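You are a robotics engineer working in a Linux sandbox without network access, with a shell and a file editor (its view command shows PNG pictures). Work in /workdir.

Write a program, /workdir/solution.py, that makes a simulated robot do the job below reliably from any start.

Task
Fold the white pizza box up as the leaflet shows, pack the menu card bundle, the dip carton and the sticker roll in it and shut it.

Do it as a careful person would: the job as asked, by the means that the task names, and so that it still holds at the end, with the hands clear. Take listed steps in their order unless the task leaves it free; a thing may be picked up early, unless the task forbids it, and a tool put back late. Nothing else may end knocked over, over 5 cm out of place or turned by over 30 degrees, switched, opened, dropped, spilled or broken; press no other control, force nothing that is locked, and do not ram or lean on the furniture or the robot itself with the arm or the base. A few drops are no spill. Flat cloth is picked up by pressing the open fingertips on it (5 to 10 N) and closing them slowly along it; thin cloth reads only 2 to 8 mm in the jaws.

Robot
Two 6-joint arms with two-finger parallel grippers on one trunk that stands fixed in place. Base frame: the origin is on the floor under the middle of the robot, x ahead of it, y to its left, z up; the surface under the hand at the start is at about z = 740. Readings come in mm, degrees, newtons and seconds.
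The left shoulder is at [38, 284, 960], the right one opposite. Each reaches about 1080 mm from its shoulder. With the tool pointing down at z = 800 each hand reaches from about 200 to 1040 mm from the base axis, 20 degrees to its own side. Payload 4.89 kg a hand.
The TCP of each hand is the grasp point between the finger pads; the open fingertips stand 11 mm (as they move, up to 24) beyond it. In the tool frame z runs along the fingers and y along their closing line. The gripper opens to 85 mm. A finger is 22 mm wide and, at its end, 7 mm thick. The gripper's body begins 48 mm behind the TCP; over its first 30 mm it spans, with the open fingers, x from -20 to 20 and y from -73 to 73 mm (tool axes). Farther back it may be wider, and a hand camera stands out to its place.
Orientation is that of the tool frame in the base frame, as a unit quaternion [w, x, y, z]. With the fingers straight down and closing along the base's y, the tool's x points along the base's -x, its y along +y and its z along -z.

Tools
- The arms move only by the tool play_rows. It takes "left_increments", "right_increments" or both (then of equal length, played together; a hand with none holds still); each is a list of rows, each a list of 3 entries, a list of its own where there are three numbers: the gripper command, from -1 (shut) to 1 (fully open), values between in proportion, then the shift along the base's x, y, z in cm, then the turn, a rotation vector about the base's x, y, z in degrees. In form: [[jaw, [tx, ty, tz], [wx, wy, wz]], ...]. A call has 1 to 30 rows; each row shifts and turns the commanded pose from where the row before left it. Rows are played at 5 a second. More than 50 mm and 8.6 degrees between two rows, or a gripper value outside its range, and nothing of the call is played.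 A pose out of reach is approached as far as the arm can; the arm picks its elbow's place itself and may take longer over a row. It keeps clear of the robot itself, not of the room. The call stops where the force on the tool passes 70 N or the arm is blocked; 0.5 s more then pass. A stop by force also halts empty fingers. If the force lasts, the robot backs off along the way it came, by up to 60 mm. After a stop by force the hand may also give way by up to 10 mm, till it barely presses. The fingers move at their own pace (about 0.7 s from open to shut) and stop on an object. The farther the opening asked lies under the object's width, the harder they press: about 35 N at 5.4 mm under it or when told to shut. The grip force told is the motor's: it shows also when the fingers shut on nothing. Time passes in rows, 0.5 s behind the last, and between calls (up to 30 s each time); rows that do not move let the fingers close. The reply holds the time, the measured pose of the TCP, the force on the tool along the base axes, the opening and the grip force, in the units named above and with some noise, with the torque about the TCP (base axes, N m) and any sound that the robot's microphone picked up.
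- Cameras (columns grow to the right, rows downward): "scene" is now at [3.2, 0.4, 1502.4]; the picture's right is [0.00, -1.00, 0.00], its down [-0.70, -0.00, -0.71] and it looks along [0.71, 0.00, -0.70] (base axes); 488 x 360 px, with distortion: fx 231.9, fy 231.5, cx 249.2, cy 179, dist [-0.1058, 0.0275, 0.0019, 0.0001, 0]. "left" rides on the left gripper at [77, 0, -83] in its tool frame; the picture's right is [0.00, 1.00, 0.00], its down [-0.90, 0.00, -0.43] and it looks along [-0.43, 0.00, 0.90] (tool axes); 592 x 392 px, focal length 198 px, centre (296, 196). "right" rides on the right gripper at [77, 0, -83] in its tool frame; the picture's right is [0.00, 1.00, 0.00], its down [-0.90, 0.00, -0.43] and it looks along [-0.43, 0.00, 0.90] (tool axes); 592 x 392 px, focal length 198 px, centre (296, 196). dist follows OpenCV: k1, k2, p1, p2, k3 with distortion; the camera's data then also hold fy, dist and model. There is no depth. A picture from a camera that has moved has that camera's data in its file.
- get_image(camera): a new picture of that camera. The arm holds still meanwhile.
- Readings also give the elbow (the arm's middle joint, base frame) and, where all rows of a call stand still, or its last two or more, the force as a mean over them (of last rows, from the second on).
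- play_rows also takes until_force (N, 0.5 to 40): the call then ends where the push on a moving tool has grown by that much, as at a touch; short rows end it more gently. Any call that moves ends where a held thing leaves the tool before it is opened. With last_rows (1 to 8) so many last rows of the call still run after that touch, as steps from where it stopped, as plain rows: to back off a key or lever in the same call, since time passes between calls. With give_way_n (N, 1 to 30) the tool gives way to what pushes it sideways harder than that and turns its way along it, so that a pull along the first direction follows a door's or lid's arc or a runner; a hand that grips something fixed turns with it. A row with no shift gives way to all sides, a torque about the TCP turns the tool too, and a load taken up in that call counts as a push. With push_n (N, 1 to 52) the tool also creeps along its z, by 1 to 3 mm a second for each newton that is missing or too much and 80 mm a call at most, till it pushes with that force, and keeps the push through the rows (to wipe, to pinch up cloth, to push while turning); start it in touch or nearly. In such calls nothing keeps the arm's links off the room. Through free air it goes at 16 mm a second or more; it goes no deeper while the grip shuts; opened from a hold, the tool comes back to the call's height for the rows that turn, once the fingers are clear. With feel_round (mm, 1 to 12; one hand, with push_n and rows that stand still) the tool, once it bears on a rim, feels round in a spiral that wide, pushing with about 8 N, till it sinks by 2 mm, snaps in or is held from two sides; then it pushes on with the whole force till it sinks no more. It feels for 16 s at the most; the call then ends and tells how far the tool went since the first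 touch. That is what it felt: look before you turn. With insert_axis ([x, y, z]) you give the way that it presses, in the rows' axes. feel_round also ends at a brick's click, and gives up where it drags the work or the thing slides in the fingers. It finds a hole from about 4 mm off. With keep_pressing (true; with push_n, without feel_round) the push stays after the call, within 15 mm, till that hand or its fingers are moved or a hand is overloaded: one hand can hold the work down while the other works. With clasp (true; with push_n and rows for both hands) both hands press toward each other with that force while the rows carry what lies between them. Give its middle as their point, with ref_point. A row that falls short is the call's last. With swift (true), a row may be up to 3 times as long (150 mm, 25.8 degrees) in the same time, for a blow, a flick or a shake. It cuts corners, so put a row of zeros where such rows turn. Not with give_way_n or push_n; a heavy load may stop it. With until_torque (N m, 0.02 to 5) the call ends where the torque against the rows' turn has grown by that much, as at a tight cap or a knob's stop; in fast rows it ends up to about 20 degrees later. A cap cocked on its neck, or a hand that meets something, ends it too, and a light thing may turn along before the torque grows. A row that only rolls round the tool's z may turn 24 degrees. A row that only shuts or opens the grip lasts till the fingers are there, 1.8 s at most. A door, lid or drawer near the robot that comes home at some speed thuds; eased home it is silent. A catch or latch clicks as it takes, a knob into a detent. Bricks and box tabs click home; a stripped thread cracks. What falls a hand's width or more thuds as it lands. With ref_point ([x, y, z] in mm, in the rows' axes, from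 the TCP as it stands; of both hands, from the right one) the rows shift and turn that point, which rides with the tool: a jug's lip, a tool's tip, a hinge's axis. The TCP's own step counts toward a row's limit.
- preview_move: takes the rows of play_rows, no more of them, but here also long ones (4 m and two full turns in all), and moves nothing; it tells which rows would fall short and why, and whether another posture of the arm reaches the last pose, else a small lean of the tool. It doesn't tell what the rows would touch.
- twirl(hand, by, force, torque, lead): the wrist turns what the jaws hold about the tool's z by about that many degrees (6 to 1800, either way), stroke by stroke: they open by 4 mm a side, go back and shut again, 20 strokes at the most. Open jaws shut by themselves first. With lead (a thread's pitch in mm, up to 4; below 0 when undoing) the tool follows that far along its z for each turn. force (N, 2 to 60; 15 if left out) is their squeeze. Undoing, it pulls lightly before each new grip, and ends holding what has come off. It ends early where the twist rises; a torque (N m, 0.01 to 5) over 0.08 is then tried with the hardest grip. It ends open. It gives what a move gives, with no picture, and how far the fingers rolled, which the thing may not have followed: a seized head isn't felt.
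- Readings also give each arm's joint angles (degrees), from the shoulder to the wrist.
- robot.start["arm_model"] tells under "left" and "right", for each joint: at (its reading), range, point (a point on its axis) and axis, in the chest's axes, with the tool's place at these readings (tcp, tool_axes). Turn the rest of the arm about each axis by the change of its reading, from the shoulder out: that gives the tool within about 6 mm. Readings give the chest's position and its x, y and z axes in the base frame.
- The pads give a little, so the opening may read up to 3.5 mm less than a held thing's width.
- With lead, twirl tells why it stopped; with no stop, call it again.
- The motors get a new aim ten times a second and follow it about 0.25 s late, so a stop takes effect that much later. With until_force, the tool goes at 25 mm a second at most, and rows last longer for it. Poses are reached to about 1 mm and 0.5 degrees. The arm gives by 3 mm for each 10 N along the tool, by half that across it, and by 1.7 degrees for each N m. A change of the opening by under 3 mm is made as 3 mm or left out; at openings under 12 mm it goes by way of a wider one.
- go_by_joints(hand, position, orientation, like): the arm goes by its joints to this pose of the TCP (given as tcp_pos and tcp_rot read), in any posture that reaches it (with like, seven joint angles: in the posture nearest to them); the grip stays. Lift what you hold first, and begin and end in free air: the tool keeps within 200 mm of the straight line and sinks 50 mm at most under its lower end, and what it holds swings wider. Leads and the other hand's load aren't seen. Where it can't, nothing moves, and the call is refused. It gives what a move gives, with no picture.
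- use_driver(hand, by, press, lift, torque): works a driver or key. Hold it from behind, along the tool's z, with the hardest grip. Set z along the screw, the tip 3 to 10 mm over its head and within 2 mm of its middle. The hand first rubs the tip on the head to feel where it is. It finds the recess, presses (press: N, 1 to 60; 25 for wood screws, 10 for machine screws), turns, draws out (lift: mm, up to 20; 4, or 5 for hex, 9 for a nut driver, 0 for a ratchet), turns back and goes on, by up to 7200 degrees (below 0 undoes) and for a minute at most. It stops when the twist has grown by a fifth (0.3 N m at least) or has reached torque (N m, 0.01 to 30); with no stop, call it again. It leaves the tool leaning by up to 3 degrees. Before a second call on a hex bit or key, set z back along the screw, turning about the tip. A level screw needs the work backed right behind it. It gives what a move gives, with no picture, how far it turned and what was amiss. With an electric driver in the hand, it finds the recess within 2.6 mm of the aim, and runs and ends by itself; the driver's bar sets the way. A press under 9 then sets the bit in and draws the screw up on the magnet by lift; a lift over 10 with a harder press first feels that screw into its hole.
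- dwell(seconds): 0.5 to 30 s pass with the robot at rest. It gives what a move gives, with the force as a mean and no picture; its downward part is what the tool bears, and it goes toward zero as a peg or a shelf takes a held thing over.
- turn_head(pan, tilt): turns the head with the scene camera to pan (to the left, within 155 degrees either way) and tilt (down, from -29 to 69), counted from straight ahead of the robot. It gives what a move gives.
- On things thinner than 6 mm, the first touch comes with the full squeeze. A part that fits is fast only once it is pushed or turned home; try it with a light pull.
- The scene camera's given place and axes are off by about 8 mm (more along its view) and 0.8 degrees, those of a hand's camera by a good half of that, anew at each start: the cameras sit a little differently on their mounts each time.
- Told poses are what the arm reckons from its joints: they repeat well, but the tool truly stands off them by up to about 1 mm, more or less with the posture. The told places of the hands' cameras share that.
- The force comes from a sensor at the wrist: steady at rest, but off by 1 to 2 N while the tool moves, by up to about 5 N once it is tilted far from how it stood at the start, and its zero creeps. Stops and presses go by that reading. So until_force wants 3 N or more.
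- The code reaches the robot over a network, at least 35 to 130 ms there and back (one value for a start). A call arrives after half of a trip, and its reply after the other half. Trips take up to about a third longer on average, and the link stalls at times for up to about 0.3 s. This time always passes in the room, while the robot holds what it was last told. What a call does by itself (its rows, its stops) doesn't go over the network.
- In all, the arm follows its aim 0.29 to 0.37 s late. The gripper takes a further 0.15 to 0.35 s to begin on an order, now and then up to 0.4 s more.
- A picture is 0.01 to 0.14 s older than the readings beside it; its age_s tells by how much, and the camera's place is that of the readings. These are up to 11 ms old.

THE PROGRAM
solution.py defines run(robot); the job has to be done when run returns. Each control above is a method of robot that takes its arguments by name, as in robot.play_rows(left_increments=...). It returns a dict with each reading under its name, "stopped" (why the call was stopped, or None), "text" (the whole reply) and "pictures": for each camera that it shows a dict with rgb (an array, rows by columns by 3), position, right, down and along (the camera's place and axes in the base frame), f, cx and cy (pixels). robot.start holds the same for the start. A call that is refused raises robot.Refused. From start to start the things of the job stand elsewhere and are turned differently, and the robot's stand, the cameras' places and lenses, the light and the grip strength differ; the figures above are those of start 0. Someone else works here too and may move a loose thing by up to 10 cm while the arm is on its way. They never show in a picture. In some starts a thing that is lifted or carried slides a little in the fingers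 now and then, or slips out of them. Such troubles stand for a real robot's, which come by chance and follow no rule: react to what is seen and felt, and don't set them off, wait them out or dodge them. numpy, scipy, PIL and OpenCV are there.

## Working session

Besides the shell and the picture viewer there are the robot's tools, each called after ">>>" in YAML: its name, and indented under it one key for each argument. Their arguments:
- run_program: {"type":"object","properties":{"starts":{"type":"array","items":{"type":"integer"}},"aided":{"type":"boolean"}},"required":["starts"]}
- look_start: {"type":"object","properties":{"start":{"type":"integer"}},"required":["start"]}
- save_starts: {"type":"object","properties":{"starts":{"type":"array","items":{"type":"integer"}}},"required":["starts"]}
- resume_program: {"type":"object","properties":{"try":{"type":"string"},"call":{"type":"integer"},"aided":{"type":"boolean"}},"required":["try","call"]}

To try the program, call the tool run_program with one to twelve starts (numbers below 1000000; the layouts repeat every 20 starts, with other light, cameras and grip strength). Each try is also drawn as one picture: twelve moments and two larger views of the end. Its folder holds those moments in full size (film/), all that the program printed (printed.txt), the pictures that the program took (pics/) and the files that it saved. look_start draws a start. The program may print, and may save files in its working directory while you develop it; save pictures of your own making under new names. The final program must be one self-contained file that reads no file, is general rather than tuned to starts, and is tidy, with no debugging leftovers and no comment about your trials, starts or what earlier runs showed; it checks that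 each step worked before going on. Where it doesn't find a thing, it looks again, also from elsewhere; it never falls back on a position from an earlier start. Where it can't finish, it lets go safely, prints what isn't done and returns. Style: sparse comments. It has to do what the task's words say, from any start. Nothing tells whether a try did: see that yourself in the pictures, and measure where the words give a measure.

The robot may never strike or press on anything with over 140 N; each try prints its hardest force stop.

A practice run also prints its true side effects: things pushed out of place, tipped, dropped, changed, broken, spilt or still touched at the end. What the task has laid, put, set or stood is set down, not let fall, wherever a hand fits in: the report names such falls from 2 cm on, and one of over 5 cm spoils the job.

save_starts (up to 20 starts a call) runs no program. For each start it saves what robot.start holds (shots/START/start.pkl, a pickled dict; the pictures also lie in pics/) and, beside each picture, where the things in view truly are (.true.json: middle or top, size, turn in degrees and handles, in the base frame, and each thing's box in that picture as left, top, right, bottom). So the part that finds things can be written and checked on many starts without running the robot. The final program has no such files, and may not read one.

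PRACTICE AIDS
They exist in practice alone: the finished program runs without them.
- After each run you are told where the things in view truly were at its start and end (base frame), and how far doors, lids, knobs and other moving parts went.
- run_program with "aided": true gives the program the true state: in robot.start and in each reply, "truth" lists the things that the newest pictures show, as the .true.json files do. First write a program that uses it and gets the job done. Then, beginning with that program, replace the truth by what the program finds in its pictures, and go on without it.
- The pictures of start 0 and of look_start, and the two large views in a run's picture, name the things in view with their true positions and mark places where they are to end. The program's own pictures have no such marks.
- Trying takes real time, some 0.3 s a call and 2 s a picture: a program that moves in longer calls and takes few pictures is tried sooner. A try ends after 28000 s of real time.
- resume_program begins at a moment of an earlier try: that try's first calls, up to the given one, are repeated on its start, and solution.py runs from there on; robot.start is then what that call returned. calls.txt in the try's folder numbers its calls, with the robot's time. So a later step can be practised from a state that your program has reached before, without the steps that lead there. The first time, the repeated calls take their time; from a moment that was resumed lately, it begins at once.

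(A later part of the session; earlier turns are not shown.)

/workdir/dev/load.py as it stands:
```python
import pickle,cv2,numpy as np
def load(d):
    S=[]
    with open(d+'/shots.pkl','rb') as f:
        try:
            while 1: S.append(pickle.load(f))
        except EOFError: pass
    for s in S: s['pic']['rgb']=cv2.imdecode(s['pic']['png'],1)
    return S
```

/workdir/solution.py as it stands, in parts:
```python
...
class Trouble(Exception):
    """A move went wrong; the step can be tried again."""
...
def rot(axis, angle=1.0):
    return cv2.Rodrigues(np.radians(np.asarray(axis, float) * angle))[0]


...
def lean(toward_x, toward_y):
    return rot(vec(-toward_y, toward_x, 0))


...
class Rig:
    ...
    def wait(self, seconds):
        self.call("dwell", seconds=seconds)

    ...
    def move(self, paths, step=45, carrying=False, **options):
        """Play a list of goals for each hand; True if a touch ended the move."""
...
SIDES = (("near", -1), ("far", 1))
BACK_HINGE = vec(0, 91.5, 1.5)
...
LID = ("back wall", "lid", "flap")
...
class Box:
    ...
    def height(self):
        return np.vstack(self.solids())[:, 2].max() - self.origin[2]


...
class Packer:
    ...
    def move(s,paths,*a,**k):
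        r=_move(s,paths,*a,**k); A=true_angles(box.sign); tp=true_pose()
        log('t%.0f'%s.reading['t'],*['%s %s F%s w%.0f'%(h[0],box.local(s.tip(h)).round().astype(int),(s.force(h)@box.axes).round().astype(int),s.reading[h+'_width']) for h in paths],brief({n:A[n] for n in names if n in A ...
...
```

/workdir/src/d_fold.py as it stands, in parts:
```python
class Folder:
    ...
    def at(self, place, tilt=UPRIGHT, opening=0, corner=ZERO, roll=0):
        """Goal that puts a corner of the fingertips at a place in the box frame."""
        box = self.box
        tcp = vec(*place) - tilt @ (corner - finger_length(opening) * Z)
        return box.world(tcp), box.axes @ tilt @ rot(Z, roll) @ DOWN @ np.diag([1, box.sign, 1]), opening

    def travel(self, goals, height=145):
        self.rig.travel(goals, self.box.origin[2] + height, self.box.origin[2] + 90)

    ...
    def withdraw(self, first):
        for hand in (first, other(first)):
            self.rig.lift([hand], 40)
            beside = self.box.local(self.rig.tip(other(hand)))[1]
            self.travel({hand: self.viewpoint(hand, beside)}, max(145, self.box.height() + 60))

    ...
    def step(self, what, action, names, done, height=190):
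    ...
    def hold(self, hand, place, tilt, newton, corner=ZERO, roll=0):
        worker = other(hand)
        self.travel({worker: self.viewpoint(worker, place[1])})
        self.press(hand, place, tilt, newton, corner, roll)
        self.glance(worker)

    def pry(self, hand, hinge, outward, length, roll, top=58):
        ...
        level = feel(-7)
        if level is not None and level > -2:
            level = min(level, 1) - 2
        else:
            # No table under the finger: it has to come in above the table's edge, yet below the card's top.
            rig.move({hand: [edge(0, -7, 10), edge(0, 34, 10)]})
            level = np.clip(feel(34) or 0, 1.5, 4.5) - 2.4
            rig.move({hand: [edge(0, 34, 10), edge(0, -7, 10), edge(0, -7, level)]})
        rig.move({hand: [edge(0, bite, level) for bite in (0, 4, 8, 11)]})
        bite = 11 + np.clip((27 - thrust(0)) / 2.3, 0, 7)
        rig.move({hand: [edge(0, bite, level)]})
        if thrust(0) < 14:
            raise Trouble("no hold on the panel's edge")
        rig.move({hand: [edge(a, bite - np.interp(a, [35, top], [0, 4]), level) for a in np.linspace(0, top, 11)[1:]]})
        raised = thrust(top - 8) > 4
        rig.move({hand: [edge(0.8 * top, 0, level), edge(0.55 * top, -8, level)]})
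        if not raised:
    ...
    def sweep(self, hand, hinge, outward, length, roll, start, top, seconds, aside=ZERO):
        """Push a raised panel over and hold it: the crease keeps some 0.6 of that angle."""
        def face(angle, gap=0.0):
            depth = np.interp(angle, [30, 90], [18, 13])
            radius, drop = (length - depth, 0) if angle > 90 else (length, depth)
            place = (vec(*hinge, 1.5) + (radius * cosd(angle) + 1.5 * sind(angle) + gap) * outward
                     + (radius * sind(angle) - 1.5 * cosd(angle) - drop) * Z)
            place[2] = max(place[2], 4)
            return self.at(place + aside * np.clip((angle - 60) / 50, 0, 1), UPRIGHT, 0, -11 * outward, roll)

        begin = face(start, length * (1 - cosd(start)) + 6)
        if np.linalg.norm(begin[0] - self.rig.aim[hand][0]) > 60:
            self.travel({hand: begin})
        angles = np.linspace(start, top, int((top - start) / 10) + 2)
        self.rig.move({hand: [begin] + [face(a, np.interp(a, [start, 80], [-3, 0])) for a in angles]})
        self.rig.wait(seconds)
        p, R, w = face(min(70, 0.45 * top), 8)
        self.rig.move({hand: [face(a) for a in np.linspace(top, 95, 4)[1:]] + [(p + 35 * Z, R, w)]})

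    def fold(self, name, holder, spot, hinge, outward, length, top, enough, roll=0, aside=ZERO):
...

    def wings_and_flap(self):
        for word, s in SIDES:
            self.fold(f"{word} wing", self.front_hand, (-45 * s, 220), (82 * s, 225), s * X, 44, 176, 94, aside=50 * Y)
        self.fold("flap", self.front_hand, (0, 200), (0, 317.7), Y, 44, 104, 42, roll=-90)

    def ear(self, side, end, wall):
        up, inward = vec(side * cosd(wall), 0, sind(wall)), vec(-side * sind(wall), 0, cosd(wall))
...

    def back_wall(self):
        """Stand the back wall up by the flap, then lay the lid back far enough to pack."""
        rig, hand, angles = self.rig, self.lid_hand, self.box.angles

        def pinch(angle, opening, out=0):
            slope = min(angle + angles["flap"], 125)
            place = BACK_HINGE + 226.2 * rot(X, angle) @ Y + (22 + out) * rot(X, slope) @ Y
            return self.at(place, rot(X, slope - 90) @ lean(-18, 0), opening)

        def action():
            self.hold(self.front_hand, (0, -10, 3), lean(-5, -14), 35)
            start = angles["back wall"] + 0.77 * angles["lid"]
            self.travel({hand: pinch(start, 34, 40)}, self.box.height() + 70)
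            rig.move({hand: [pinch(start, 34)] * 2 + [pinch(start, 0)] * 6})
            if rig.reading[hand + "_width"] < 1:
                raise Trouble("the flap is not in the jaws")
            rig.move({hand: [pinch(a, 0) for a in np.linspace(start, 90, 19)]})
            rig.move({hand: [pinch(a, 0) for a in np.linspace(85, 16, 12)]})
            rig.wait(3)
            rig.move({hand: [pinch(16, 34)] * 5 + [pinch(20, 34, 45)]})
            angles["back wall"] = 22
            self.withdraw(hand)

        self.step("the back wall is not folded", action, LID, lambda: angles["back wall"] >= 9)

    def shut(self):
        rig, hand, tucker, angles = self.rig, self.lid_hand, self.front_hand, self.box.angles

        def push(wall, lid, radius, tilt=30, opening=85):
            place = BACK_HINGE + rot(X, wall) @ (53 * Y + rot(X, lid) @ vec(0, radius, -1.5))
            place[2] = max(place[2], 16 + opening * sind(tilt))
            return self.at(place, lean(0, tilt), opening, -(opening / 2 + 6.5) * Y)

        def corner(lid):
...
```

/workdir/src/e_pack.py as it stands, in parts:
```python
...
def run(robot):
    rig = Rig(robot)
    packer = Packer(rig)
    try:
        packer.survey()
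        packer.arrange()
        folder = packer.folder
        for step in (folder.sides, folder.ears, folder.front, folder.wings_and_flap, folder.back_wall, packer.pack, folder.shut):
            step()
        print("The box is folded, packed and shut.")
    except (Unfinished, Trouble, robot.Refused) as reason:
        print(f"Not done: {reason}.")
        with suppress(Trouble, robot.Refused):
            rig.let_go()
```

>>> run_program:
  starts: [13,17,3,4,16,18]
  aided: true

```text
start 13: the program ran to its end; ended at 653 s after 332 calls; force stops 0; side effects: none; picture: runs/059_start13/film.png
truly, at the start (base frame, mm): white pizza box middle [727.0, 92.0, 741.0], turned -40.0 degrees; menu card bundle middle [598.0, 462.0, 749.0], turned -25.0 degrees; white pizza box inside top [728.0, 93.0, 743.0], turned -40.0 degrees; dip carton middle [823.0, -273.0, 752.0], turned 24.0 degrees; sticker roll middle [723.0, -301.0, 751.0], turned 39.0 degrees; white pizza box inner wall middle [614.0, -45.0, 741.0], turned to -0.0 degrees (shut 90.0, open 0.0); white pizza box wall top middle [633.0, -22.0, 741.0], turned to -0.0 degrees (shut 90.0, open 0.0); white pizza box right front ear middle [740.0, -71.0, 741.0], turned to -0.0 degrees (shut 90.0, open 0.0); white pizza box front wall middle [652.0, 1.0, 741.0], turned to -0.0 degrees (shut 90.0, open 0.0); white pizza box left side middle [640.0, 164.0, 741.0], turned to 0.0 degrees (shut 90.0, open 0.0); white pizza box left front ear middle [565.0, 73.0, 741.0], turned to -0.0 degrees (shut 90.0, open 0.0); white pizza box left back ear middle [715.0, 255.0, 741.0], turned to 0.0 degrees (shut 90.0, open 0.0); white pizza box right side middle [815.0, 20.0, 741.0], turned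 to 0.0 degrees (shut 90.0, open 0.0); white pizza box back wall middle [803.0, 183.0, 741.0], turned to -0.0 degrees (shut 90.0, open 0.0)
truly, at the end (base frame, mm): white pizza box lid middle [671.0, -27.0, 796.0], turned to 91.5 degrees (shut 90.0, open 0.0); white pizza box wall top middle [670.0, -123.0, 795.0], turned to 89.8 degrees (shut 90.0, open 0.0); white pizza box lid flap middle [670.0, -115.0, 775.0], turned to 88.1 degrees (shut 90.0, open 0.0); white pizza box right side middle [758.0, -35.0, 768.0], turned to 89.2 degrees (shut 90.0, open 0.0); white pizza box inner wall middle [670.0, -119.0, 768.0], turned to 89.5 degrees (shut 90.0, open 0.0); white pizza box front wall middle [670.0, -126.0, 768.0], turned to 89.5 degrees (shut 90.0, open 0.0); white pizza box left lid wing middle [592.0, -31.0, 776.0], turned to 100.2 degrees (shut 90.0, open 0.0); white pizza box left side middle [584.0, -34.0, 768.0], turned to 89.3 degrees (shut 90.0, open 0.0); white pizza box back wall middle [671.0, 58.0, 768.0], turned to 87.6 degrees (shut 90.0, open 0.0); leaflet middle [1047.0, -40.0, 873.0], turned -92.0 degrees
truly, parts that move: white pizza box inner wall turns from 90 (shut) to 0 (open) degrees: -0 at the start, -0 to 124.6 on the way, 89.5 at the end; white pizza box wall top turns from 90 (shut) to 0 (open) degrees: -0 at the start, -0.3 to 91.1 on the way, 89.8 at the end; white pizza box right front ear turns from 90 (shut) to 0 (open) degrees: -0 at the start, -49.5 to 147.6 on the way, 89.6 at the end; white pizza box front wall turns from 90 (shut) to 0 (open) degrees: -0 at the start, -0.2 to 90.6 on the way, 89.5 at the end; white pizza box left side turns from 90 (shut) to 0 (open) degrees: 0 at the start, 0 to 152 on the way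, 89.3 at the end; white pizza box left front ear turns from 90 (shut) to 0 (open) degrees: -0 at the start, -48.9 to 156.1 on the way, 89.6 at the end; white pizza box left back ear turns from 90 (shut) to 0 (open) degrees: 0 at the start, -48.8 to 158.4 on the way, 89.4 at the end; white pizza box right side turns from 90 (shut) to 0 (open) degrees: 0 at the start, 0 to 152.3 on the way, 89.2 at the end
The box is folded, packed and shut.

start 17: the program ran to its end; ended at 657 s after 365 calls; force stops 0; side effects: none; picture: runs/059_start17/film.png
truly, at the start (base frame, mm): white pizza box middle [755.0, -1.0, 741.0], turned 32.0 degrees; menu card bundle middle [869.0, 408.0, 749.0], turned 5.0 degrees; white pizza box inside top [754.0, 1.0, 743.0], turned 32.0 degrees; dip carton middle [563.0, -262.0, 752.0], turned -76.0 degrees; sticker roll middle [688.0, -315.0, 751.0], turned -57.0 degrees; white pizza box right lid wing middle [718.0, 253.0, 741.0], turned to 0.0 degrees (shut 90.0, open 0.0); white pizza box lid flap middle [576.0, 288.0, 741.0], turned to 0.0 degrees (shut 90.0, open 0.0); white pizza box lid middle [633.0, 196.0, 741.0], turned to 0.0 degrees (shut 90.0, open 0.0); white pizza box right back ear middle [789.0, 158.0, 741.0], turned to 0.0 degrees (shut 90.0, open 0.0); white pizza box back wall middle [692.0, 100.0, 741.0], turned to -0.0 degrees (shut 90.0, open 0.0); white pizza box left lid wing middle [544.0, 145.0, 741.0], turned to 0.0 degrees (shut 90.0, open 0.0); white pizza box left front ear middle [720.0, -160.0, 741.0], turned to -0.0 degrees (shut 90.0, open 0.0); white pizza box left back ear middle [597.0, 40.0, 741.0], turned to 0.0 degrees (shut 90.0, open 0.0); white pizza box right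 side middle [851.0, 59.0, 741.0], turned to 0.0 degrees (shut 90.0, open 0.0); white pizza box inner wall middle [848.0, -152.0, 741.0], turned to -0.0 degrees (shut 90.0, open 0.0); white pizza box wall top middle [832.0, -127.0, 741.0], turned to -0.0 degrees (shut 90.0, open 0.0)
truly, at the end (base frame, mm): white pizza box lid middle [704.0, -68.0, 797.0], turned to 90.9 degrees (shut 90.0, open 0.0); white pizza box wall top middle [706.0, -163.0, 795.0], turned to 88.9 degrees (shut 90.0, open 0.0); white pizza box lid flap middle [706.0, -155.0, 777.0], turned to 88.6 degrees (shut 90.0, open 0.0); white pizza box right side middle [791.0, -73.0, 768.0], turned to 89.1 degrees (shut 90.0, open 0.0); white pizza box inner wall middle [706.0, -160.0, 769.0], turned to 90.4 degrees (shut 90.0, open 0.0); white pizza box front wall middle [706.0, -167.0, 768.0], turned to 89.5 degrees (shut 90.0, open 0.0); white pizza box left lid wing middle [625.0, -74.0, 776.0], turned to 99.3 degrees (shut 90.0, open 0.0); white pizza box back wall middle [702.0, 18.0, 768.0], turned to 87.5 degrees (shut 90.0, open 0.0); white pizza box left side middle [617.0, -77.0, 768.0], turned to 89.2 degrees (shut 90.0, open 0.0); leaflet middle [1049.0, -28.0, 873.0], turned -88.0 degrees
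truly, parts that move: white pizza box right lid wing turns from 90 (shut) to 0 (open) degrees: 0 at the start, 0 to 171.1 on the way, 100.4 at the end; white pizza box lid flap turns from 90 (shut) to 0 (open) degrees: 0 at the start, 0 to 108 on the way, 88.6 at the end; white pizza box lid turns from 90 (shut) to 0 (open) degrees: 0 at the start, -2.5 to 90.9 on the way, 90.9 at the end; white pizza box right back ear turns from 90 (shut) to 0 (open) degrees: 0 at the start, -36 to 150.6 on the way, 89.4 at the end; white pizza box back wall turns from 90 (shut) to 0 (open) degrees: -0 at the start, -0.2 to 90.5 on the way, 87.5 at the end; white pizza box left lid wing turns from 90 (shut) to 0 (open) degrees: 0 at the start, 0 to 169.2 on the way, 99.3 at the end; white pizza box left front ear turns from 90 (shut) to 0 (open) degrees: -0 at the start, -44.5 to 155.9 on the way, 89.6 at the end; white pizza box left back ear turns from 90 (shut) to 0 (open) degrees: 0 at the start, -44.5 to 157 on the way, 89.4 at the end
The box is folded, packed and shut.

start 3: the program ran to its end; ended at 635 s after 347 calls; force stops 0; side effects: none; picture: runs/059_start3/film.png
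truly, at the start (base frame, mm): white pizza box middle [557.0, 7.0, 741.0], turned 0.0 degrees; menu card bundle middle [640.0, 438.0, 749.0], turned -67.0 degrees; white pizza box inside top [557.0, 8.0, 743.0], turned 0.0 degrees; dip carton middle [514.0, -328.0, 752.0], turned -14.0 degrees; sticker roll middle [740.0, -170.0, 751.0], turned 114.0 degrees; white pizza box inner wall middle [557.0, -171.0, 741.0], turned to -0.0 degrees (shut 90.0, open 0.0); white pizza box wall top middle [557.0, -141.0, 741.0], turned to -0.0 degrees (shut 90.0, open 0.0); white pizza box front wall middle [557.0, -112.0, 741.0], turned to -0.0 degrees (shut 90.0, open 0.0); white pizza box left front ear middle [444.0, -110.0, 741.0], turned to -0.0 degrees (shut 90.0, open 0.0); white pizza box right front ear middle [670.0, -111.0, 741.0], turned to -0.0 degrees (shut 90.0, open 0.0); white pizza box right lid wing middle [661.0, 241.0, 741.0], turned to 0.0 degrees (shut 90.0, open 0.0); white pizza box lid middle [558.0, 238.0, 741.0], turned to 0.0 degrees (shut 90.0, open 0.0); white pizza box lid flap middle [559.0, 346.0, 741.0], turned to 0.0 degrees (shut 90.0, open 0.0); white pizza box right back ear middle [671.0, 124.0, 741.0], turned to 0.0 degrees (shut 90.0, open 0.0); leaflet middle [879.0, 122.0, 873.0], turned -92.0 degrees; white pizza box back wall middle [558.0, 125.0, 741.0], turned to -0.0 degrees (shut 90.0, open 0.0)
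truly, at the end (base frame, mm): white pizza box lid middle [536.0, -13.0, 795.0], turned to 91.9 degrees (shut 90.0, open 0.0); white pizza box wall top middle [540.0, -109.0, 794.0], turned to 93.3 degrees (shut 90.0, open 0.0); white pizza box lid flap middle [539.0, -101.0, 774.0], turned to 87.7 degrees (shut 90.0, open 0.0); white pizza box right side middle [623.0, -17.0, 768.0], turned to 89.6 degrees (shut 90.0, open 0.0); white pizza box inner wall middle [539.0, -105.0, 768.0], turned to 86.0 degrees (shut 90.0, open 0.0); white pizza box front wall middle [540.0, -112.0, 768.0], turned to 89.5 degrees (shut 90.0, open 0.0); white pizza box left lid wing middle [458.0, -20.0, 775.0], turned to 99.4 degrees (shut 90.0, open 0.0); white pizza box left side middle [450.0, -24.0, 768.0], turned to 89.7 degrees (shut 90.0, open 0.0); white pizza box back wall middle [533.0, 72.0, 768.0], turned to 87.6 degrees (shut 90.0, open 0.0); leaflet middle [879.0, 122.0, 873.0], turned -92.0 degrees
truly, parts that move: white pizza box inner wall turns from 90 (shut) to 0 (open) degrees: -0 at the start, -0 to 122.8 on the way, 86 at the end; white pizza box wall top turns from 90 (shut) to 0 (open) degrees: -0 at the start, -0 to 94.9 on the way, 93.3 at the end; white pizza box front wall turns from 90 (shut) to 0 (open) degrees: -0 at the start, -0 to 90.6 on the way, 89.5 at the end; white pizza box left front ear turns from 90 (shut) to 0 (open) degrees: -0 at the start, -48.1 to 159.2 on the way, 89.6 at the end; white pizza box right front ear turns from 90 (shut) to 0 (open) degrees: -0 at the start, -51.4 to 148.6 on the way, 89.6 at the end; white pizza box right lid wing turns from 90 (shut) to 0 (open) degrees: 0 at the start, 0 to 171.2 on the way, 100.4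 at the end; white pizza box lid turns from 90 (shut) to 0 (open) degrees: 0 at the start, -2.2 to 91.9 on the way, 91.9 at the end; white pizza box lid flap turns from 90 (shut) to 0 (open) degrees: 0 at the start, 0 to 110.7 on the way, 87.7 at the end
The box is folded, packed and shut.

start 4: the program ran to its end; ended at 652 s after 343 calls; force stops 0; side effects: none; picture: runs/059_start4/film.png
truly, at the start (base frame, mm): white pizza box middle [727.0, 13.0, 741.0], turned 12.0 degrees; menu card bundle middle [746.0, 489.0, 749.0], turned 18.0 degrees; white pizza box inside top [726.0, 15.0, 743.0], turned 12.0 degrees; dip carton middle [809.0, -241.0, 752.0], turned -173.0 degrees; sticker roll middle [1022.0, -136.0, 751.0], turned -53.0 degrees; white pizza box left lid wing middle [578.0, 222.0, 741.0], turned to 0.0 degrees (shut 90.0, open 0.0); white pizza box lid middle [680.0, 239.0, 741.0], turned to -0.0 degrees (shut 90.0, open 0.0); white pizza box left back ear middle [592.0, 105.0, 741.0], turned to 0.0 degrees (shut 90.0, open 0.0); white pizza box lid flap middle [658.0, 346.0, 741.0], turned to 0.0 degrees (shut 90.0, open 0.0); white pizza box back wall middle [703.0, 129.0, 741.0], turned to -0.0 degrees (shut 90.0, open 0.0); white pizza box right lid wing middle [780.0, 264.0, 741.0], turned to 0.0 degrees (shut 90.0, open 0.0); white pizza box right back ear middle [813.0, 151.0, 741.0], turned to 0.0 degrees (shut 90.0, open 0.0); white pizza box inner wall middle [763.0, -161.0, 741.0], turned to -0.0 degrees (shut 90.0, open 0.0); white pizza box left front ear middle [640.0, -125.0, 741.0], turned to -0.0 degrees (shut 90.0, open 0.0); white pizza box left side middle [616.0, -10.0, 741.0], turned to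 -0.0 degrees (shut 90.0, open 0.0); white pizza box wall top middle [757.0, -132.0, 741.0], turned to -0.0 degrees (shut 90.0, open 0.0)
truly, at the end (base frame, mm): white pizza box lid middle [721.0, -98.0, 794.0], turned to 92.4 degrees (shut 90.0, open 0.0); white pizza box wall top middle [722.0, -194.0, 795.0], turned to 90.2 degrees (shut 90.0, open 0.0); white pizza box lid flap middle [722.0, -186.0, 772.0], turned to 87.3 degrees (shut 90.0, open 0.0); white pizza box right side middle [807.0, -104.0, 768.0], turned to 89.3 degrees (shut 90.0, open 0.0); white pizza box inner wall middle [722.0, -190.0, 768.0], turned to 89.0 degrees (shut 90.0, open 0.0); white pizza box front wall middle [722.0, -197.0, 768.0], turned to 89.5 degrees (shut 90.0, open 0.0); white pizza box left lid wing middle [643.0, -103.0, 774.0], turned to 100.8 degrees (shut 90.0, open 0.0); white pizza box left side middle [634.0, -107.0, 768.0], turned to 89.3 degrees (shut 90.0, open 0.0); white pizza box back wall middle [719.0, -13.0, 768.0], turned to 87.7 degrees (shut 90.0, open 0.0); leaflet middle [1131.0, 171.0, 873.0], turned -109.0 degrees
truly, parts that move: white pizza box left lid wing turns from 90 (shut) to 0 (open) degrees: 0 at the start, 0 to 171.7 on the way, 100.8 at the end; white pizza box lid turns from 90 (shut) to 0 (open) degrees: -0 at the start, -2.6 to 92.4 on the way, 92.4 at the end; white pizza box left back ear turns from 90 (shut) to 0 (open) degrees: 0 at the start, -38.7 to 155.3 on the way, 89.5 at the end; white pizza box lid flap turns from 90 (shut) to 0 (open) degrees: 0 at the start, 0 to 106.7 on the way, 87.3 at the end; white pizza box back wall turns from 90 (shut) to 0 (open) degrees: -0 at the start, -1.4 to 90.5 on the way, 87.7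 at the end; white pizza box right lid wing turns from 90 (shut) to 0 (open) degrees: 0 at the start, 0 to 172 on the way, 101.1 at the end; white pizza box right back ear turns from 90 (shut) to 0 (open) degrees: 0 at the start, -33.9 to 150.6 on the way, 89.5 at the end; white pizza box inner wall turns from 90 (shut) to 0 (open) degrees: -0 at the start, -0 to 123.9 on the way, 89 at the end
The box is folded, packed and shut.

start 16: the program ran to its end; ended at 650 s after 337 calls; force stops 1, the hardest at 70 N; side effects: none; picture: runs/059_start16/film.png
truly, at the start (base frame, mm): white pizza box middle [656.0, 1.0, 741.0], turned 2.0 degrees; menu card bundle middle [650.0, 486.0, 749.0], turned 155.0 degrees; white pizza box inside top [656.0, 3.0, 743.0], turned 2.0 degrees; dip carton middle [657.0, -266.0, 752.0], turned 23.0 degrees; sticker roll middle [626.0, -421.0, 751.0], turned 28.0 degrees; white pizza box inner wall middle [663.0, -176.0, 741.0], turned to -0.0 degrees (shut 90.0, open 0.0); white pizza box left lid wing middle [545.0, 232.0, 741.0], turned to 0.0 degrees (shut 90.0, open 0.0); white pizza box left back ear middle [539.0, 115.0, 741.0], turned to 0.0 degrees (shut 90.0, open 0.0); white pizza box lid middle [647.0, 232.0, 741.0], turned to 0.0 degrees (shut 90.0, open 0.0); white pizza box wall top middle [661.0, -147.0, 741.0], turned to -0.0 degrees (shut 90.0, open 0.0); white pizza box back wall middle [652.0, 120.0, 741.0], turned to -0.0 degrees (shut 90.0, open 0.0); white pizza box front wall middle [660.0, -117.0, 741.0], turned to -0.0 degrees (shut 90.0, open 0.0); white pizza box lid flap middle [643.0, 341.0, 741.0], turned to 0.0 degrees (shut 90.0, open 0.0); white pizza box left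 front ear middle [547.0, -120.0, 741.0], turned to -0.0 degrees (shut 90.0, open 0.0); white pizza box right lid wing middle [750.0, 240.0, 741.0], turned to 0.0 degrees (shut 90.0, open 0.0); white pizza box left side middle [543.0, -3.0, 741.0], turned to 0.0 degrees (shut 90.0, open 0.0)
truly, at the end (base frame, mm): white pizza box lid middle [618.0, 32.0, 797.0], turned to 91.0 degrees (shut 90.0, open 0.0); white pizza box wall top middle [619.0, -63.0, 794.0], turned to 90.7 degrees (shut 90.0, open 0.0); white pizza box lid flap middle [619.0, -55.0, 777.0], turned to 88.5 degrees (shut 90.0, open 0.0); white pizza box right side middle [705.0, 27.0, 768.0], turned to 89.3 degrees (shut 90.0, open 0.0); white pizza box inner wall middle [619.0, -60.0, 768.0], turned to 88.5 degrees (shut 90.0, open 0.0); white pizza box front wall middle [619.0, -67.0, 768.0], turned to 89.5 degrees (shut 90.0, open 0.0); white pizza box left lid wing middle [539.0, 27.0, 776.0], turned to 100.0 degrees (shut 90.0, open 0.0); white pizza box left side middle [531.0, 24.0, 768.0], turned to 89.4 degrees (shut 90.0, open 0.0); white pizza box back wall middle [616.0, 118.0, 768.0], turned to 87.6 degrees (shut 90.0, open 0.0); leaflet middle [1006.0, 95.0, 873.0], turned -87.0 degrees
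truly, parts that move: white pizza box inner wall turns from 90 (shut) to 0 (open) degrees: -0 at the start, -0 to 123.6 on the way, 88.5 at the end; white pizza box left lid wing turns from 90 (shut) to 0 (open) degrees: 0 at the start, 0 to 170.5 on the way, 100 at the end; white pizza box left back ear turns from 90 (shut) to 0 (open) degrees: 0 at the start, -44.2 to 155.8 on the way, 89.4 at the end; white pizza box lid turns from 90 (shut) to 0 (open) degrees: 0 at the start, -2.3 to 91 on the way, 91 at the end; white pizza box wall top turns from 90 (shut) to 0 (open) degrees: -0 at the start, -0.2 to 91.9 on the way, 90.7 at the end; white pizza box back wall turns from 90 (shut) to 0 (open) degrees: -0 at the start, -0.2 to 90.5 on the way, 87.6 at the end; white pizza box front wall turns from 90 (shut) to 0 (open) degrees: -0 at the start, -0.2 to 90.6 on the way, 89.5 at the end; white pizza box lid flap turns from 90 (shut) to 0 (open) degrees: 0 at the start, 0 to 109.5 on the way, 88.5 at the end
The box is folded, packed and shut.

start 18: the program ran to its end; ended at 660 s after 370 calls; force stops 1, the hardest at 70 N; side effects: none; picture: runs/059_start18/film.png
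truly, at the start (base frame, mm): white pizza box middle [598.0, -92.0, 741.0], turned 42.0 degrees; menu card bundle middle [545.0, 314.0, 749.0], turned 125.0 degrees; white pizza box inside top [597.0, -91.0, 743.0], turned 42.0 degrees; dip carton middle [685.0, -463.0, 752.0], turned 65.0 degrees; sticker roll middle [511.0, -364.0, 751.0], turned -77.0 degrees; white pizza box right back ear middle [605.0, 71.0, 741.0], turned to 0.0 degrees (shut 90.0, open 0.0); white pizza box right side middle [683.0, -17.0, 741.0], turned to -0.0 degrees (shut 90.0, open 0.0); white pizza box back wall middle [520.0, -4.0, 741.0], turned to -0.0 degrees (shut 90.0, open 0.0); white pizza box right lid wing middle [520.0, 152.0, 741.0], turned to 0.0 degrees (shut 90.0, open 0.0); white pizza box left front ear middle [592.0, -255.0, 741.0], turned to -0.0 degrees (shut 90.0, open 0.0); leaflet middle [913.0, 34.0, 873.0], turned -84.0 degrees; white pizza box right front ear middle [761.0, -105.0, 741.0], turned to -0.0 degrees (shut 90.0, open 0.0); white pizza box lid middle [445.0, 81.0, 741.0], turned to -0.0 degrees (shut 90.0, open 0.0); white pizza box inner wall middle [716.0, -225.0, 741.0], turned to -0.0 degrees (shut 90.0, open 0.0); white pizza box wall top middle [697.0, -203.0, 741.0], turned to -0.0 degrees (shut 90.0, open 0.0); white pizza box front wall middle [677.0, -181.0, 741.0], turned to -0.0 degrees (shut 90.0, open 0.0)
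truly, at the end (base frame, mm): white pizza box lid middle [573.0, -69.0, 795.0], turned to 91.7 degrees (shut 90.0, open 0.0); white pizza box wall top middle [575.0, -165.0, 795.0], turned to 90.5 degrees (shut 90.0, open 0.0); white pizza box lid flap middle [575.0, -156.0, 774.0], turned to 87.9 degrees (shut 90.0, open 0.0); white pizza box right side middle [660.0, -75.0, 768.0], turned to 89.4 degrees (shut 90.0, open 0.0); white pizza box inner wall middle [575.0, -161.0, 768.0], turned to 88.7 degrees (shut 90.0, open 0.0); white pizza box front wall middle [575.0, -168.0, 768.0], turned to 89.5 degrees (shut 90.0, open 0.0); white pizza box left lid wing middle [495.0, -74.0, 775.0], turned to 99.5 degrees (shut 90.0, open 0.0); white pizza box back wall middle [572.0, 17.0, 768.0], turned to 87.6 degrees (shut 90.0, open 0.0); white pizza box left side middle [487.0, -78.0, 768.0], turned to 89.4 degrees (shut 90.0, open 0.0); leaflet middle [913.0, 34.0, 873.0], turned -84.0 degrees
truly, parts that move: white pizza box right back ear turns from 90 (shut) to 0 (open) degrees: 0 at the start, -43.3 to 153.4 on the way, 89.5 at the end; white pizza box right side turns from 90 (shut) to 0 (open) degrees: -0 at the start, -0 to 150.6 on the way, 89.4 at the end; white pizza box back wall turns from 90 (shut) to 0 (open) degrees: -0 at the start, -0.3 to 90.5 on the way, 87.6 at the end; white pizza box right lid wing turns from 90 (shut) to 0 (open) degrees: 0 at the start, 0 to 171.2 on the way, 100.4 at the end; white pizza box left front ear turns from 90 (shut) to 0 (open) degrees: -0 at the start, -45.5 to 157 on the way, 89.6 at the end; white pizza box right front ear turns from 90 (shut) to 0 (open) degrees: -0 at the start, -43.4 to 152.1 on the way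, 89.6 at the end; white pizza box lid turns from 90 (shut) to 0 (open) degrees: -0 at the start, -2.1 to 91.7 on the way, 91.7 at the end; white pizza box inner wall turns from 90 (shut) to 0 (open) degrees: -0 at the start, -0 to 123.4 on the way, 88.7 at the end
The box is folded, packed and shut.
```

```bash
cd /workdir; dev/sum 6
```

```text
== 059_start13 The box is folded, packed and shut.
   blank [727.3 90.7 320.6] edge 504.0 target [672.3 -30. 360. ] room [59, 39, 16] 51 | t102 ns88(88) nfe-23(-24) nbe-23(-24) | t150 fs88(88) ffe-22(-23) fbe-23(-23) | t231 nfe90(88) nbe86(89) ffe86(83) fbe81(84) ns86(86) fs85(86) | clickclick | t328 fw89(90) ns89(89) fs89(89) | t378 nw116(101) | t428 fw101(102) | t479 flap54(57) | t523 bw19(18) lid-3(-2) flap52(54) | t652 bw87(88) lid90(92) flap70(88)
== 059_start16 The box is folded, packed and shut.
   blank [655.9 1.1 2. ] edge 456.0 target [615.9 30. -0. ] room [35, 32, 192] 136 | t84 ns88(88) nfe-20(-21) nbe-20(-21) | t132 fs85(86) ffe-12(-13) fbe-13(-13) | t211 nfe90(89) nbe85(87) ffe85(83) fbe81(84) ns83(84) fs83(84) | clickclick | t305 fw89(90) ns89(90) fs89(90) | 
   STOP 326.5 stopped in row 3 (left hand): the force on the tool passed its limit at 70 N (the readings are from after the
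   | 
   TROUBLE stopped in row 3 (left hand): the force on the tool passed its limit at 70 N (the readings are from after the stop); the commanded pose is now
   | t330 nw0(0) | t379 nw100(101) | t428 fw101(101) | t478 flap53(55) | t519 bw17(18) lid-1(-2) flap51(54) | t650 bw86(88) lid90(91) flap70(88)
== 059_start17 The box is folded, packed and shut.
   blank [755.3 -0.3 32. ] edge 504.0 target [700.3 -70. 0. ] room [100, 0, 0] 48 | t150 ns88(88) nfe-20(-21) nbe-20(-21) | t196 fs86(87) ffe-15(-15) fbe-15(-15) | t272 nfe87(87) nbe86(88) ffe86(84) fbe82(84) ns86(86) fs83(84) | clickclick | t357 fw89(90) ns89(89) fs89(89) | t404 nw100(100) | t449 fw101(101) | t496 flap53(55) | t536 bw19(18) lid-3(-2) flap51(54) | t656 bw86(88) lid90(91) flap70(89)
== 059_start18 The box is folded, packed and shut.
   blank [599.7 -92. 41.5] edge 408.0 target [574.7 -70. 0. ] room [0, 135, 40] 72 | t130 ns88(88) nfe-21(-21) nbe-21(-21) | t174 fs87(87) ffe-18(-19) fbe-18(-19) | t249 nfe91(88) nbe84(86) ffe88(85) fbe83(85) ns83(83) fs84(84) | clickclick | t332 fw90(90) ns89(89) fs89(89) | 
   STOP 353.1 stopped in row 3 (left hand): the force on the tool passed its limit at 70 N (the readings are from after the
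   | 
   TROUBLE stopped in row 3 (left hand): the force on the tool passed its limit at 70 N (the readings are from after the stop); the commanded pose is now
   | t357 nw-0(0) | t404 nw101(100) | t452 fw101(101) | t499 flap53(55) | t537 bw18(18) lid-3(-2) flap52(54) | t660 bw86(88) lid90(92) flap70(88)
== 059_start3 The box is folded, packed and shut.
   blank [557.7 6.8 -0.2] edge 408.0 target [532.7 -10. -0. ] room [35, 56, 32] 88 | t86 ns88(88) nfe-23(-23) nbe-22(-23) | t132 fs88(89) ffe-24(-24) fbe-23(-24) | t207 nfe90(89) nbe85(87) ffe89(83) fbe80(84) ns82(82) fs87(87) | clickclick | t297 fw90(90) ns90(90) fs89(90) | 
   TROUBLE the panel slid off the finger
   | t327 nw2(0) | t378 nw117(100) | t425 fw100(101) | t473 flap54(55) | t513 bw21(18) lid-5(-2) flap54(54) | t634 bw86(88) lid90(92) flap70(88)
== 059_start4 The box is folded, packed and shut.
   blank [726.5 13.2 11.7] edge 608.0 target [ 718. -100. 0.] room [105, 0, 110] 110 |  find#16 sticker 2 1.25 [1022. -136. 0.] |  find#16 sticker 2 1.25 [1022. -136. 0.] | t112 ns87(87) nfe-17(-17) nbe-16(-17) | t161 fs86(86) ffe-14(-15) fbe-14(-15) | t242 nfe89(87) nbe85(87) ffe86(84) fbe83(86) ns83(83) fs83(84) | clickclick | t333 fw89(90) ns89(89) fs89(89) | t386 nw101(102) | t434 fw102(102) | t483 flap53(54) | t524 bw19(18) lid-3(-3) flap52(53) |  find#48 sticker 1 1.19 [1021. -136. 0.] | t651 bw86(88) lid90(92) flap71(87)
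```

```bash
cd /workdir && awk '$2>304 && $2<331' runs/059_start16/calls.txt | tr '\n' ';'; dev/res.py 059_start16 305 'trace(["near wing"],box); box.angles.update(dict.fromkeys([*CHAIN, "near front ear", "far front ear"], 90)); s=-1; F.fold("near wing", F.front_hand, (-45 * s, 220), (82 * s, 225), s * X, 44, 176, 94, aside=50 * Y)'
```

```text
162 305.1 s play_rows;163 305.1 s get_image;164 305.2 s get_image;165 307.9 s play_rows;166 310.2 s play_rows;167 312.8 s play_rows;168 314.6 s play_rows;169 316.4 s play_rows;170 318.5 s play_rows;171 318.6 s get_image;172 321.0 s play_rows;173 324.0 s play_rows;174 325.4 s play_rows;175 326.5 s play_rows;176 328.5 s play_rows;177 330.9 s play_rows;1309 solution.py
['163 305.1 s get_image', '164 305.2 s get_image']
```

>>> resume_program:
  try: "059_start16"
  call: 164
  aided: true

```text
start 16: the program ran to its end; ended at 355 s after 28 calls; force stops 0; side effects: none; picture: runs/060_start16/film.png
truly, at the start (base frame, mm): white pizza box middle [656.0, 1.0, 741.0], turned 2.0 degrees; menu card bundle middle [650.0, 486.0, 749.0], turned 155.0 degrees; white pizza box inside top [656.0, 3.0, 743.0], turned 2.0 degrees; dip carton middle [657.0, -266.0, 752.0], turned 23.0 degrees; sticker roll middle [626.0, -421.0, 751.0], turned 28.0 degrees; white pizza box inner wall middle [663.0, -176.0, 741.0], turned to -0.0 degrees (shut 90.0, open 0.0); white pizza box left lid wing middle [545.0, 232.0, 741.0], turned to 0.0 degrees (shut 90.0, open 0.0); white pizza box left back ear middle [539.0, 115.0, 741.0], turned to 0.0 degrees (shut 90.0, open 0.0); white pizza box lid middle [647.0, 232.0, 741.0], turned to 0.0 degrees (shut 90.0, open 0.0); white pizza box wall top middle [661.0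, -147.0, 741.0], turned to -0.0 degrees (shut 90.0, open 0.0); white pizza box back wall middle [652.0, 120.0, 741.0], turned to -0.0 degrees (shut 90.0, open 0.0); white pizza box front wall middle [660.0, -117.0, 741.0], turned to -0.0 degrees (shut 90.0, open 0.0); white pizza box lid flap middle [643.0, 341.0, 741.0], turned to 0.0 degrees (shut 90.0, open 0.0); white pizza box left front ear middle [547.0, -120.0, 741.0], turned to -0.0 degrees (shut 90.0, open 0.0); white pizza box right lid wing middle [750.0, 240.0, 741.0], turned to 0.0 degrees (shut 90.0, open 0.0); white pizza box left side middle [543.0, -3.0, 741.0], turned to 0.0 degrees (shut 90.0, open 0.0)
truly, at the end (base frame, mm): white pizza box middle [620.0, 33.0, 742.0], turned 1.0 degrees; menu card bundle middle [650.0, 486.0, 749.0], turned 155.0 degrees; white pizza box inside top [620.0, 35.0, 743.0], turned 1.0 degrees; dip carton middle [657.0, -266.0, 752.0], turned 23.0 degrees; sticker roll middle [626.0, -421.0, 751.0], turned 28.0 degrees; white pizza box wall top middle [621.0, -55.0, 794.0], turned to 90.8 degrees (shut 90.0, open 0.0); white pizza box right side middle [707.0, 35.0, 768.0], turned to 89.4 degrees (shut 90.0, open 0.0); white pizza box right front ear middle [679.0, -54.0, 768.0], turned to 89.6 degrees (shut 90.0, open 0.0); white pizza box inner wall middle [621.0, -51.0, 768.0], turned to 88.4 degrees (shut 90.0, open 0.0); white pizza box front wall middle [622.0, -59.0, 768.0], turned to 89.5 degrees (shut 90.0, open 0.0); white pizza box left front ear middle [564.0, -56.0, 768.0], turned to 89.6 degrees (shut 90.0, open 0.0); white pizza box lid middle [616.0, 264.0, 741.0], turned to 0.0 degrees (shut 90.0, open 0.0); white pizza box right lid wing middle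 [718.0, 270.0, 742.0], turned to 0.2 degrees (shut 90.0, open 0.0); white pizza box right back ear middle [676.0, 126.0, 768.0], turned to 84.0 degrees (shut 90.0, open 0.0); white pizza box left lid wing middle [538.0, 267.0, 762.0], turned to 101.3 degrees (shut 90.0, open 0.0); white pizza box left side middle [533.0, 32.0, 768.0], turned to 89.4 degrees (shut 90.0, open 0.0)
truly, parts that move: white pizza box inner wall turns from 90 (shut) to 0 (open) degrees: -0 at the start, -0 to 123.6 on the way, 88.4 at the end; white pizza box left lid wing turns from 90 (shut) to 0 (open) degrees: 0 at the start, 0 to 171.4 on the way, 101.3 at the end; white pizza box left back ear turns from 90 (shut) to 0 (open) degrees: 0 at the start, -44.2 to 155.8 on the way, 87.2 at the end; white pizza box lid turns from 90 (shut) to 0 (open) degrees: 0 at the start, -0.1 to 0.1 on the way, 0 at the end; white pizza box wall top turns from 90 (shut) to 0 (open) degrees: -0 at the start, -0.2 to 91.9 on the way, 90.8 at the end; white pizza box back wall turns from 90 (shut) to 0 (open) degrees: -0 at the start, -0.2 to 0.1 on the way, -0 at the end; white pizza box front wall turns from 90 (shut) to 0 (open) degrees: -0 at the start, -0.2 to 90.6 on the way, 89.5 at the end; white pizza box lid flap turns from 90 (shut) to 0 (open) degrees: 0 at the start, 0 to 0.1 on the way, 0.1 at the end
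```

```bash
cd /workdir && dev/last
```

```text
== /workdir/runs/060_start16
look#0 t305 q0.99 [620. 36. 1.] [ 0.1 -0.2 -0. ]
 find#1 sticker 2 0.00 None 
t308 l [ 35 360 190] F[0 0 0] w0 nw=0 box [0 0] 0
t310 r [ 45 220 68] F[0 0 0] w0 nw=0 box [0 0] 0
t313 r [ 44 220 23] F[ 0 -1 0] w0 nw=0 box [0 0] 0
t315 r [ 45 220 4] F[0 0 2] w0 nw=0 box [0 0] 0
t316 r [ 45 220 2] F[-6 -2 46] w0 nw=0 box [0 0] 0
t318 l [ 35 361 190] F[0 0 0] w0 nw=0 box [0 0] 0
t321 l [-143 225 66] F[0 0 0] w0 nw=0 box [0 0] 0
t324 l [-143 225 9] F[0 0 0] w0 nw=0 box [0 0] 0
t325 l [-143 226 0] F[0 0 0] w0 nw=0 box [0 0] 0
t327 l [-136 224 0] F[-27 1 14] w0 nw=-0 box [2 0] 0
t328 l [-136 224 0] F[-27 1 14] w0 nw=-0 box [3 0] 0
t331 l [-120 225 33] F[-17 3 11] w0 nw=48 box [4 0] -0
t332 l [-138 224 25] F[0 0 0] w0 nw=20 box [4 0] -0
t336 l [-61 274 7] F[ 1 -2 5] w0 nw=170 box [4 0] -0
t345 l [-118 234 62] F[1 0 0] w0 nw=101 box [4 0] -0
t346 l [-118 235 103] F[0 0 0] w0 nw=101 box [4 0] -0
t348 l [ 35 360 190] F[0 0 0] w0 nw=101 box [4 0] -0
t349 r [ 42 217 12] F[ 0 -1 0] w0 nw=101 box [ 0 -3] 0
t352 r [ 35 -30 190] F[0 0 0] w0 nw=101 box [ 0 -3] 0
t354 l [ 35 240 190] F[0 0 0] w0 r [ 35 -30 190] F[-1 0 0] w0 nw=101 box [ 0 -3] 0
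look#3 t354 q0.97 [620. 33. 1.] [ 0. -0.7 -0.2] nw101(101)
```

```bash
cd /workdir && ls tmp | head -80; ls runs | head -12; ls runs/001*/ runs/002*/ 2>/dev/null | head -30
```

```text
a.png
a.py
b.png
c.png
col.py
feas.py
feat.py
geo.py
it.py
lay.py
ls.py
m.png
mont.py
opt.py
ortho.py
reach.py
show.py
v1.py
v2.py
v3.py
v4.py
002_start3
003_start3
004_start3
005_start3
006_start3
007_start3
008_start3
009_start3
010_start3
011_start3
012_start3
013_start16
runs/002_start3/:
calls.txt
film
film.png
pics
printed.txt
solution.py
```

```bash
cd /workdir && ls runs/002_start3/pics runs/003_start3/pics runs/004_start3/pics | head -40; cat runs/002_start3/solution.py | head -40; cat tmp/mont.py | head -20
```

```text
runs/002_start3/pics:
000_left.json
000_left.png
000_right.json
000_right.png
000_scene.json
000_scene.png
003_left.json
003_left.png
006_left.json
006_left.png
008_left.json
008_left.png
010_left.json
010_left.png
013_left.json
013_left.png
016_left.json
016_left.png
019_left.json
019_left.png
021_left.json
021_left.png
023_left.json
023_left.png
024_scene.json
024_scene.png

runs/003_start3/pics:
000_left.json
000_left.png
000_right.json
000_right.png
000_scene.json
000_scene.png
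004_left.json
004_left.png
006_left.json
006_left.png
009_left.json
import numpy as np, cv2, time, pickle
from scipy.spatial.transform import Rotation as Rot
def q2R(q): return Rot.from_quat([q[1],q[2],q[3],q[0]]).as_matrix()
DOWN=np.array([[-1.,0,0],[0,1,0],[0,0,-1]])
def rz(a): return Rot.from_euler('z',a,degrees=True).as_matrix()
def ry(a): return Rot.from_euler('y',a,degrees=True).as_matrix()
def rx(a): return Rot.from_euler('x',a,degrees=True).as_matrix()
def run(robot):
    st={'r':robot.start}
    def move(h,p,R,jaw=1,step=40):
        r=st['r']; p0=np.array(r[h+'_tcp_pos']); R0=q2R(r[h+'_tcp_rot'])
        d=np.array(p)-p0; w=Rot.from_matrix(R@R0.T).as_rotvec(degrees=True)
        n=int(max(1,np.ceil(np.linalg.norm(d)/step),np.ceil(np.linalg.norm(w)/8)))
        rows=[[jaw,list(d/n/10),list(w/n)]]*n
        for i in range(0,n,30):
            st['r']=robot.play_rows(**{h+'_increments':rows[i:i+30]})
        print(st['r']['text']); print(list(st['r'].get('pictures',{}).keys()), list(st['r'].keys()))
    def pic(c):
        r=robot.get_image(camera=c); print(r['text']); print(r.keys()); print(r.get('truth')); return r
    print([a for a in dir(robot) if not a.startswith('_')])
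    move('right',[450,-350,1100],DOWN)
    move('left',[640,122,960],ry(-75)@DOWN)
    pic('left')
    move('left',[720,220,990],ry(-75)@DOWN)
    pic('left')
    move('left',[720,20,990],ry(-75)@DOWN)
    pic('left')
    move('left',[720,20,920],ry(-75)@DOWN)
    pic('left')
    move('left',[720,220,920],ry(-75)@DOWN)
    pic('left')
    move('left',[600,220,920],ry(0)@DOWN)
    move('left',[620,250,860],ry(15)@DOWN)
    pic('left')
    move('left',[620,100,860],ry(15)@DOWN)
    pic('left')
    move('left',[620,-20,860],ry(15)@DOWN)
    pic('left')
    move('left',[620,-110,860],ry(15)@DOWN)
    pic('left')
import sys, cv2, numpy as np
def mont(files, out, cols, scale=1.0):
    ims=[cv2.imread(f) for f in files]
    ims=[cv2.resize(i,None,fx=scale,fy=scale,interpolation=cv2.INTER_CUBIC if scale>1 else cv2.INTER_AREA) for i in ims]
    h=max(i.shape[0] for i in ims); w=max(i.shape[1] for i in ims)
    rows=(len(ims)+cols-1)//cols
    M=np.zeros((rows*h,cols*w,3),np.uint8)
    for k,(i,f) in enumerate(zip(ims,files)):
        M[(k//cols)*h:(k//cols)*h+i.shape[0],(k%cols)*w:(k%cols)*w+i.shape[1]]=i
        cv2.putText(M,'/'.join(f.split('/')[-3:])[-34:],((k%cols)*w+3,(k//cols)*h+12),0,0.4,(0,255,255),1)
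    cv2.imwrite(out,M)
if __name__=='__main__':
    mont(sys.argv[4:],sys.argv[1],int(sys.argv[2]),float(sys.argv[3]))
```

```bash
cd /workdir && python - <<'E'
import cv2,numpy as np
a=cv2.imread('runs/002_start3/pics/003_left.png'); b=cv2.imread('runs/002_start3/pics/006_left.png'); c=cv2.imread('runs/002_start3/pics/008_left.png')
im=np.vstack([np.hstack([cv2.resize(x[20:270,150:450],None,fx=2,fy=2,interpolation=cv2.INTER_CUBIC) for x in (a,)]+[cv2.resize(b[:250,150:450],None,fx=2,fy=2,interpolation=cv2.INTER_CUBIC)])])
cv2.imwrite('tmp/m.png',im)
E
```

```text
(no output)
```

View /workdir/tmp/m.png

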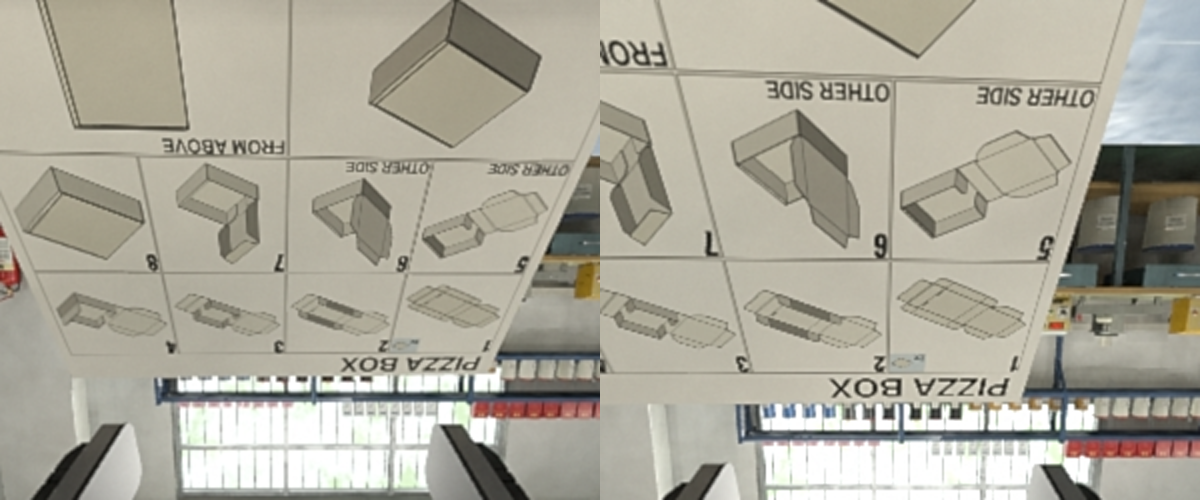

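```bash
cd /workdir && cp -r src src_v59 && python - <<'E'
def sub(f,a,b):
    s=open(f).read(); assert s.count(a)==1,(f,a,s.count(a)); open(f,'w').write(s.replace(a,b))
D='src/d_fold.py'
sub(D,'for bite in (0, 4, 8, 11)]})','for bite in (-4, -2, 0, 2, 5, 8, 11)]})')
sub(D,'np.linspace(top, 95, 4)[1:]]','np.linspace(top, min(top, 95), 4)[1:]]')
sub(D,'''    def wings_and_flap(self):
        for word, s in SIDES:
            self.fold(f"{word} wing", self.front_hand, (-45 * s, 220), (82 * s, 225), s * X, 44, 176, 94, aside=50 * Y)
        self.fold("flap", self.front_hand, (0, 200), (0, 317.7), Y, 44, 104, 42, roll=-90)

''','')
s=open(D).read()
a=s.index('    def back_wall(self):'); b=s.index('    def shut(self):')
s=s[:a]+'''    def flap(self, top, enough):
        self.fold("flap", self.front_hand, (0, 200), (0, 317.7), Y, 44, top, enough, roll=-90)

    def swing(self, rest):
        """Stand the back wall up by the flap, then lay the lid back to that slope."""
        rig, hand, angles = self.rig, self.lid_hand, self.box.angles

        def pinch(angle, opening, out=0):
            slope = min(angle + max(angles["flap"], 52), 125)
            place = BACK_HINGE + (226.2 * rot(X, angle) + 22 * rot(X, slope) + out * rot(X, angle + angles["flap"])) @ Y
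            return self.at(place, rot(X, slope - 90) @ lean(-18, 0), opening)

        def action():
            nonlocal stood
            self.hold(self.front_hand, (0, -10, 3), lean(-5, -14), 35)
            start = angles["back wall"] + 0.77 * angles["lid"]
            self.travel({hand: pinch(start, 34, 40)}, self.box.height() + 70)
            rig.move({hand: [pinch(start, 34)] * 2 + [pinch(start, 0)] * 6}, step=12)
            for way in ([start], np.linspace(start, 90, 19)):
                rig.move({hand: [pinch(a, 0) for a in way]})
                if rig.reading[hand + "_width"] < 1:
                    raise Trouble("the flap is not in the jaws")
            stood = True
            rig.move({hand: [pinch(a, 0) for a in np.linspace(85, rest, 14)]})
            rig.wait(3 if rest else 7)
            rig.move({hand: [pinch(rest, 34)] * 5 + [pinch(1.25 * rest, 34, 45)]})
            angles["back wall"] = rest
            self.withdraw(hand)

        stood = False
        self.step("the back wall is not folded", action, LID,
                  lambda: stood and (angles["back wall"] >= 9 if rest else angles["back wall"] + angles["lid"] < 7))

    def back_wall(self):
        """The flap is turned up just enough to get hold of; the lid ends flat, for the wings."""
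        self.flap(68, 26)
        self.swing(0)
        self.box.angles.update({"back wall": 0, "lid": 0})

    def wings_and_flap(self):
        """The lid ends raised, so that a finger gets under it later."""
        for word, s in SIDES:
            self.fold(f"{word} wing", self.front_hand, (-45 * s, 220), (82 * s, 225), s * X, 44, 176, 94, aside=50 * Y)
        self.flap(104, 42)
        self.swing(16)

'''+s[b:]
open(D,'w').write(s)
sub('src/e_pack.py','folder.wings_and_flap, folder.back_wall,','folder.back_wall, folder.wings_and_flap,')
E
dev/res.py 059_start16 305 'trace(["back wall","lid","flap"],box); box.angles.update(dict.fromkeys([*CHAIN, "near front ear", "far front ear"], 90)); F.back_wall(); Rig.move=_mv; F.wings_and_flap()' ; sed -i 's/^def run(robot):$/_mv=Rig.move\ndef run(robot):/' solution.py
```

```text
1325 solution.py
['163 305.1 s get_image', '164 305.2 s get_image']
```

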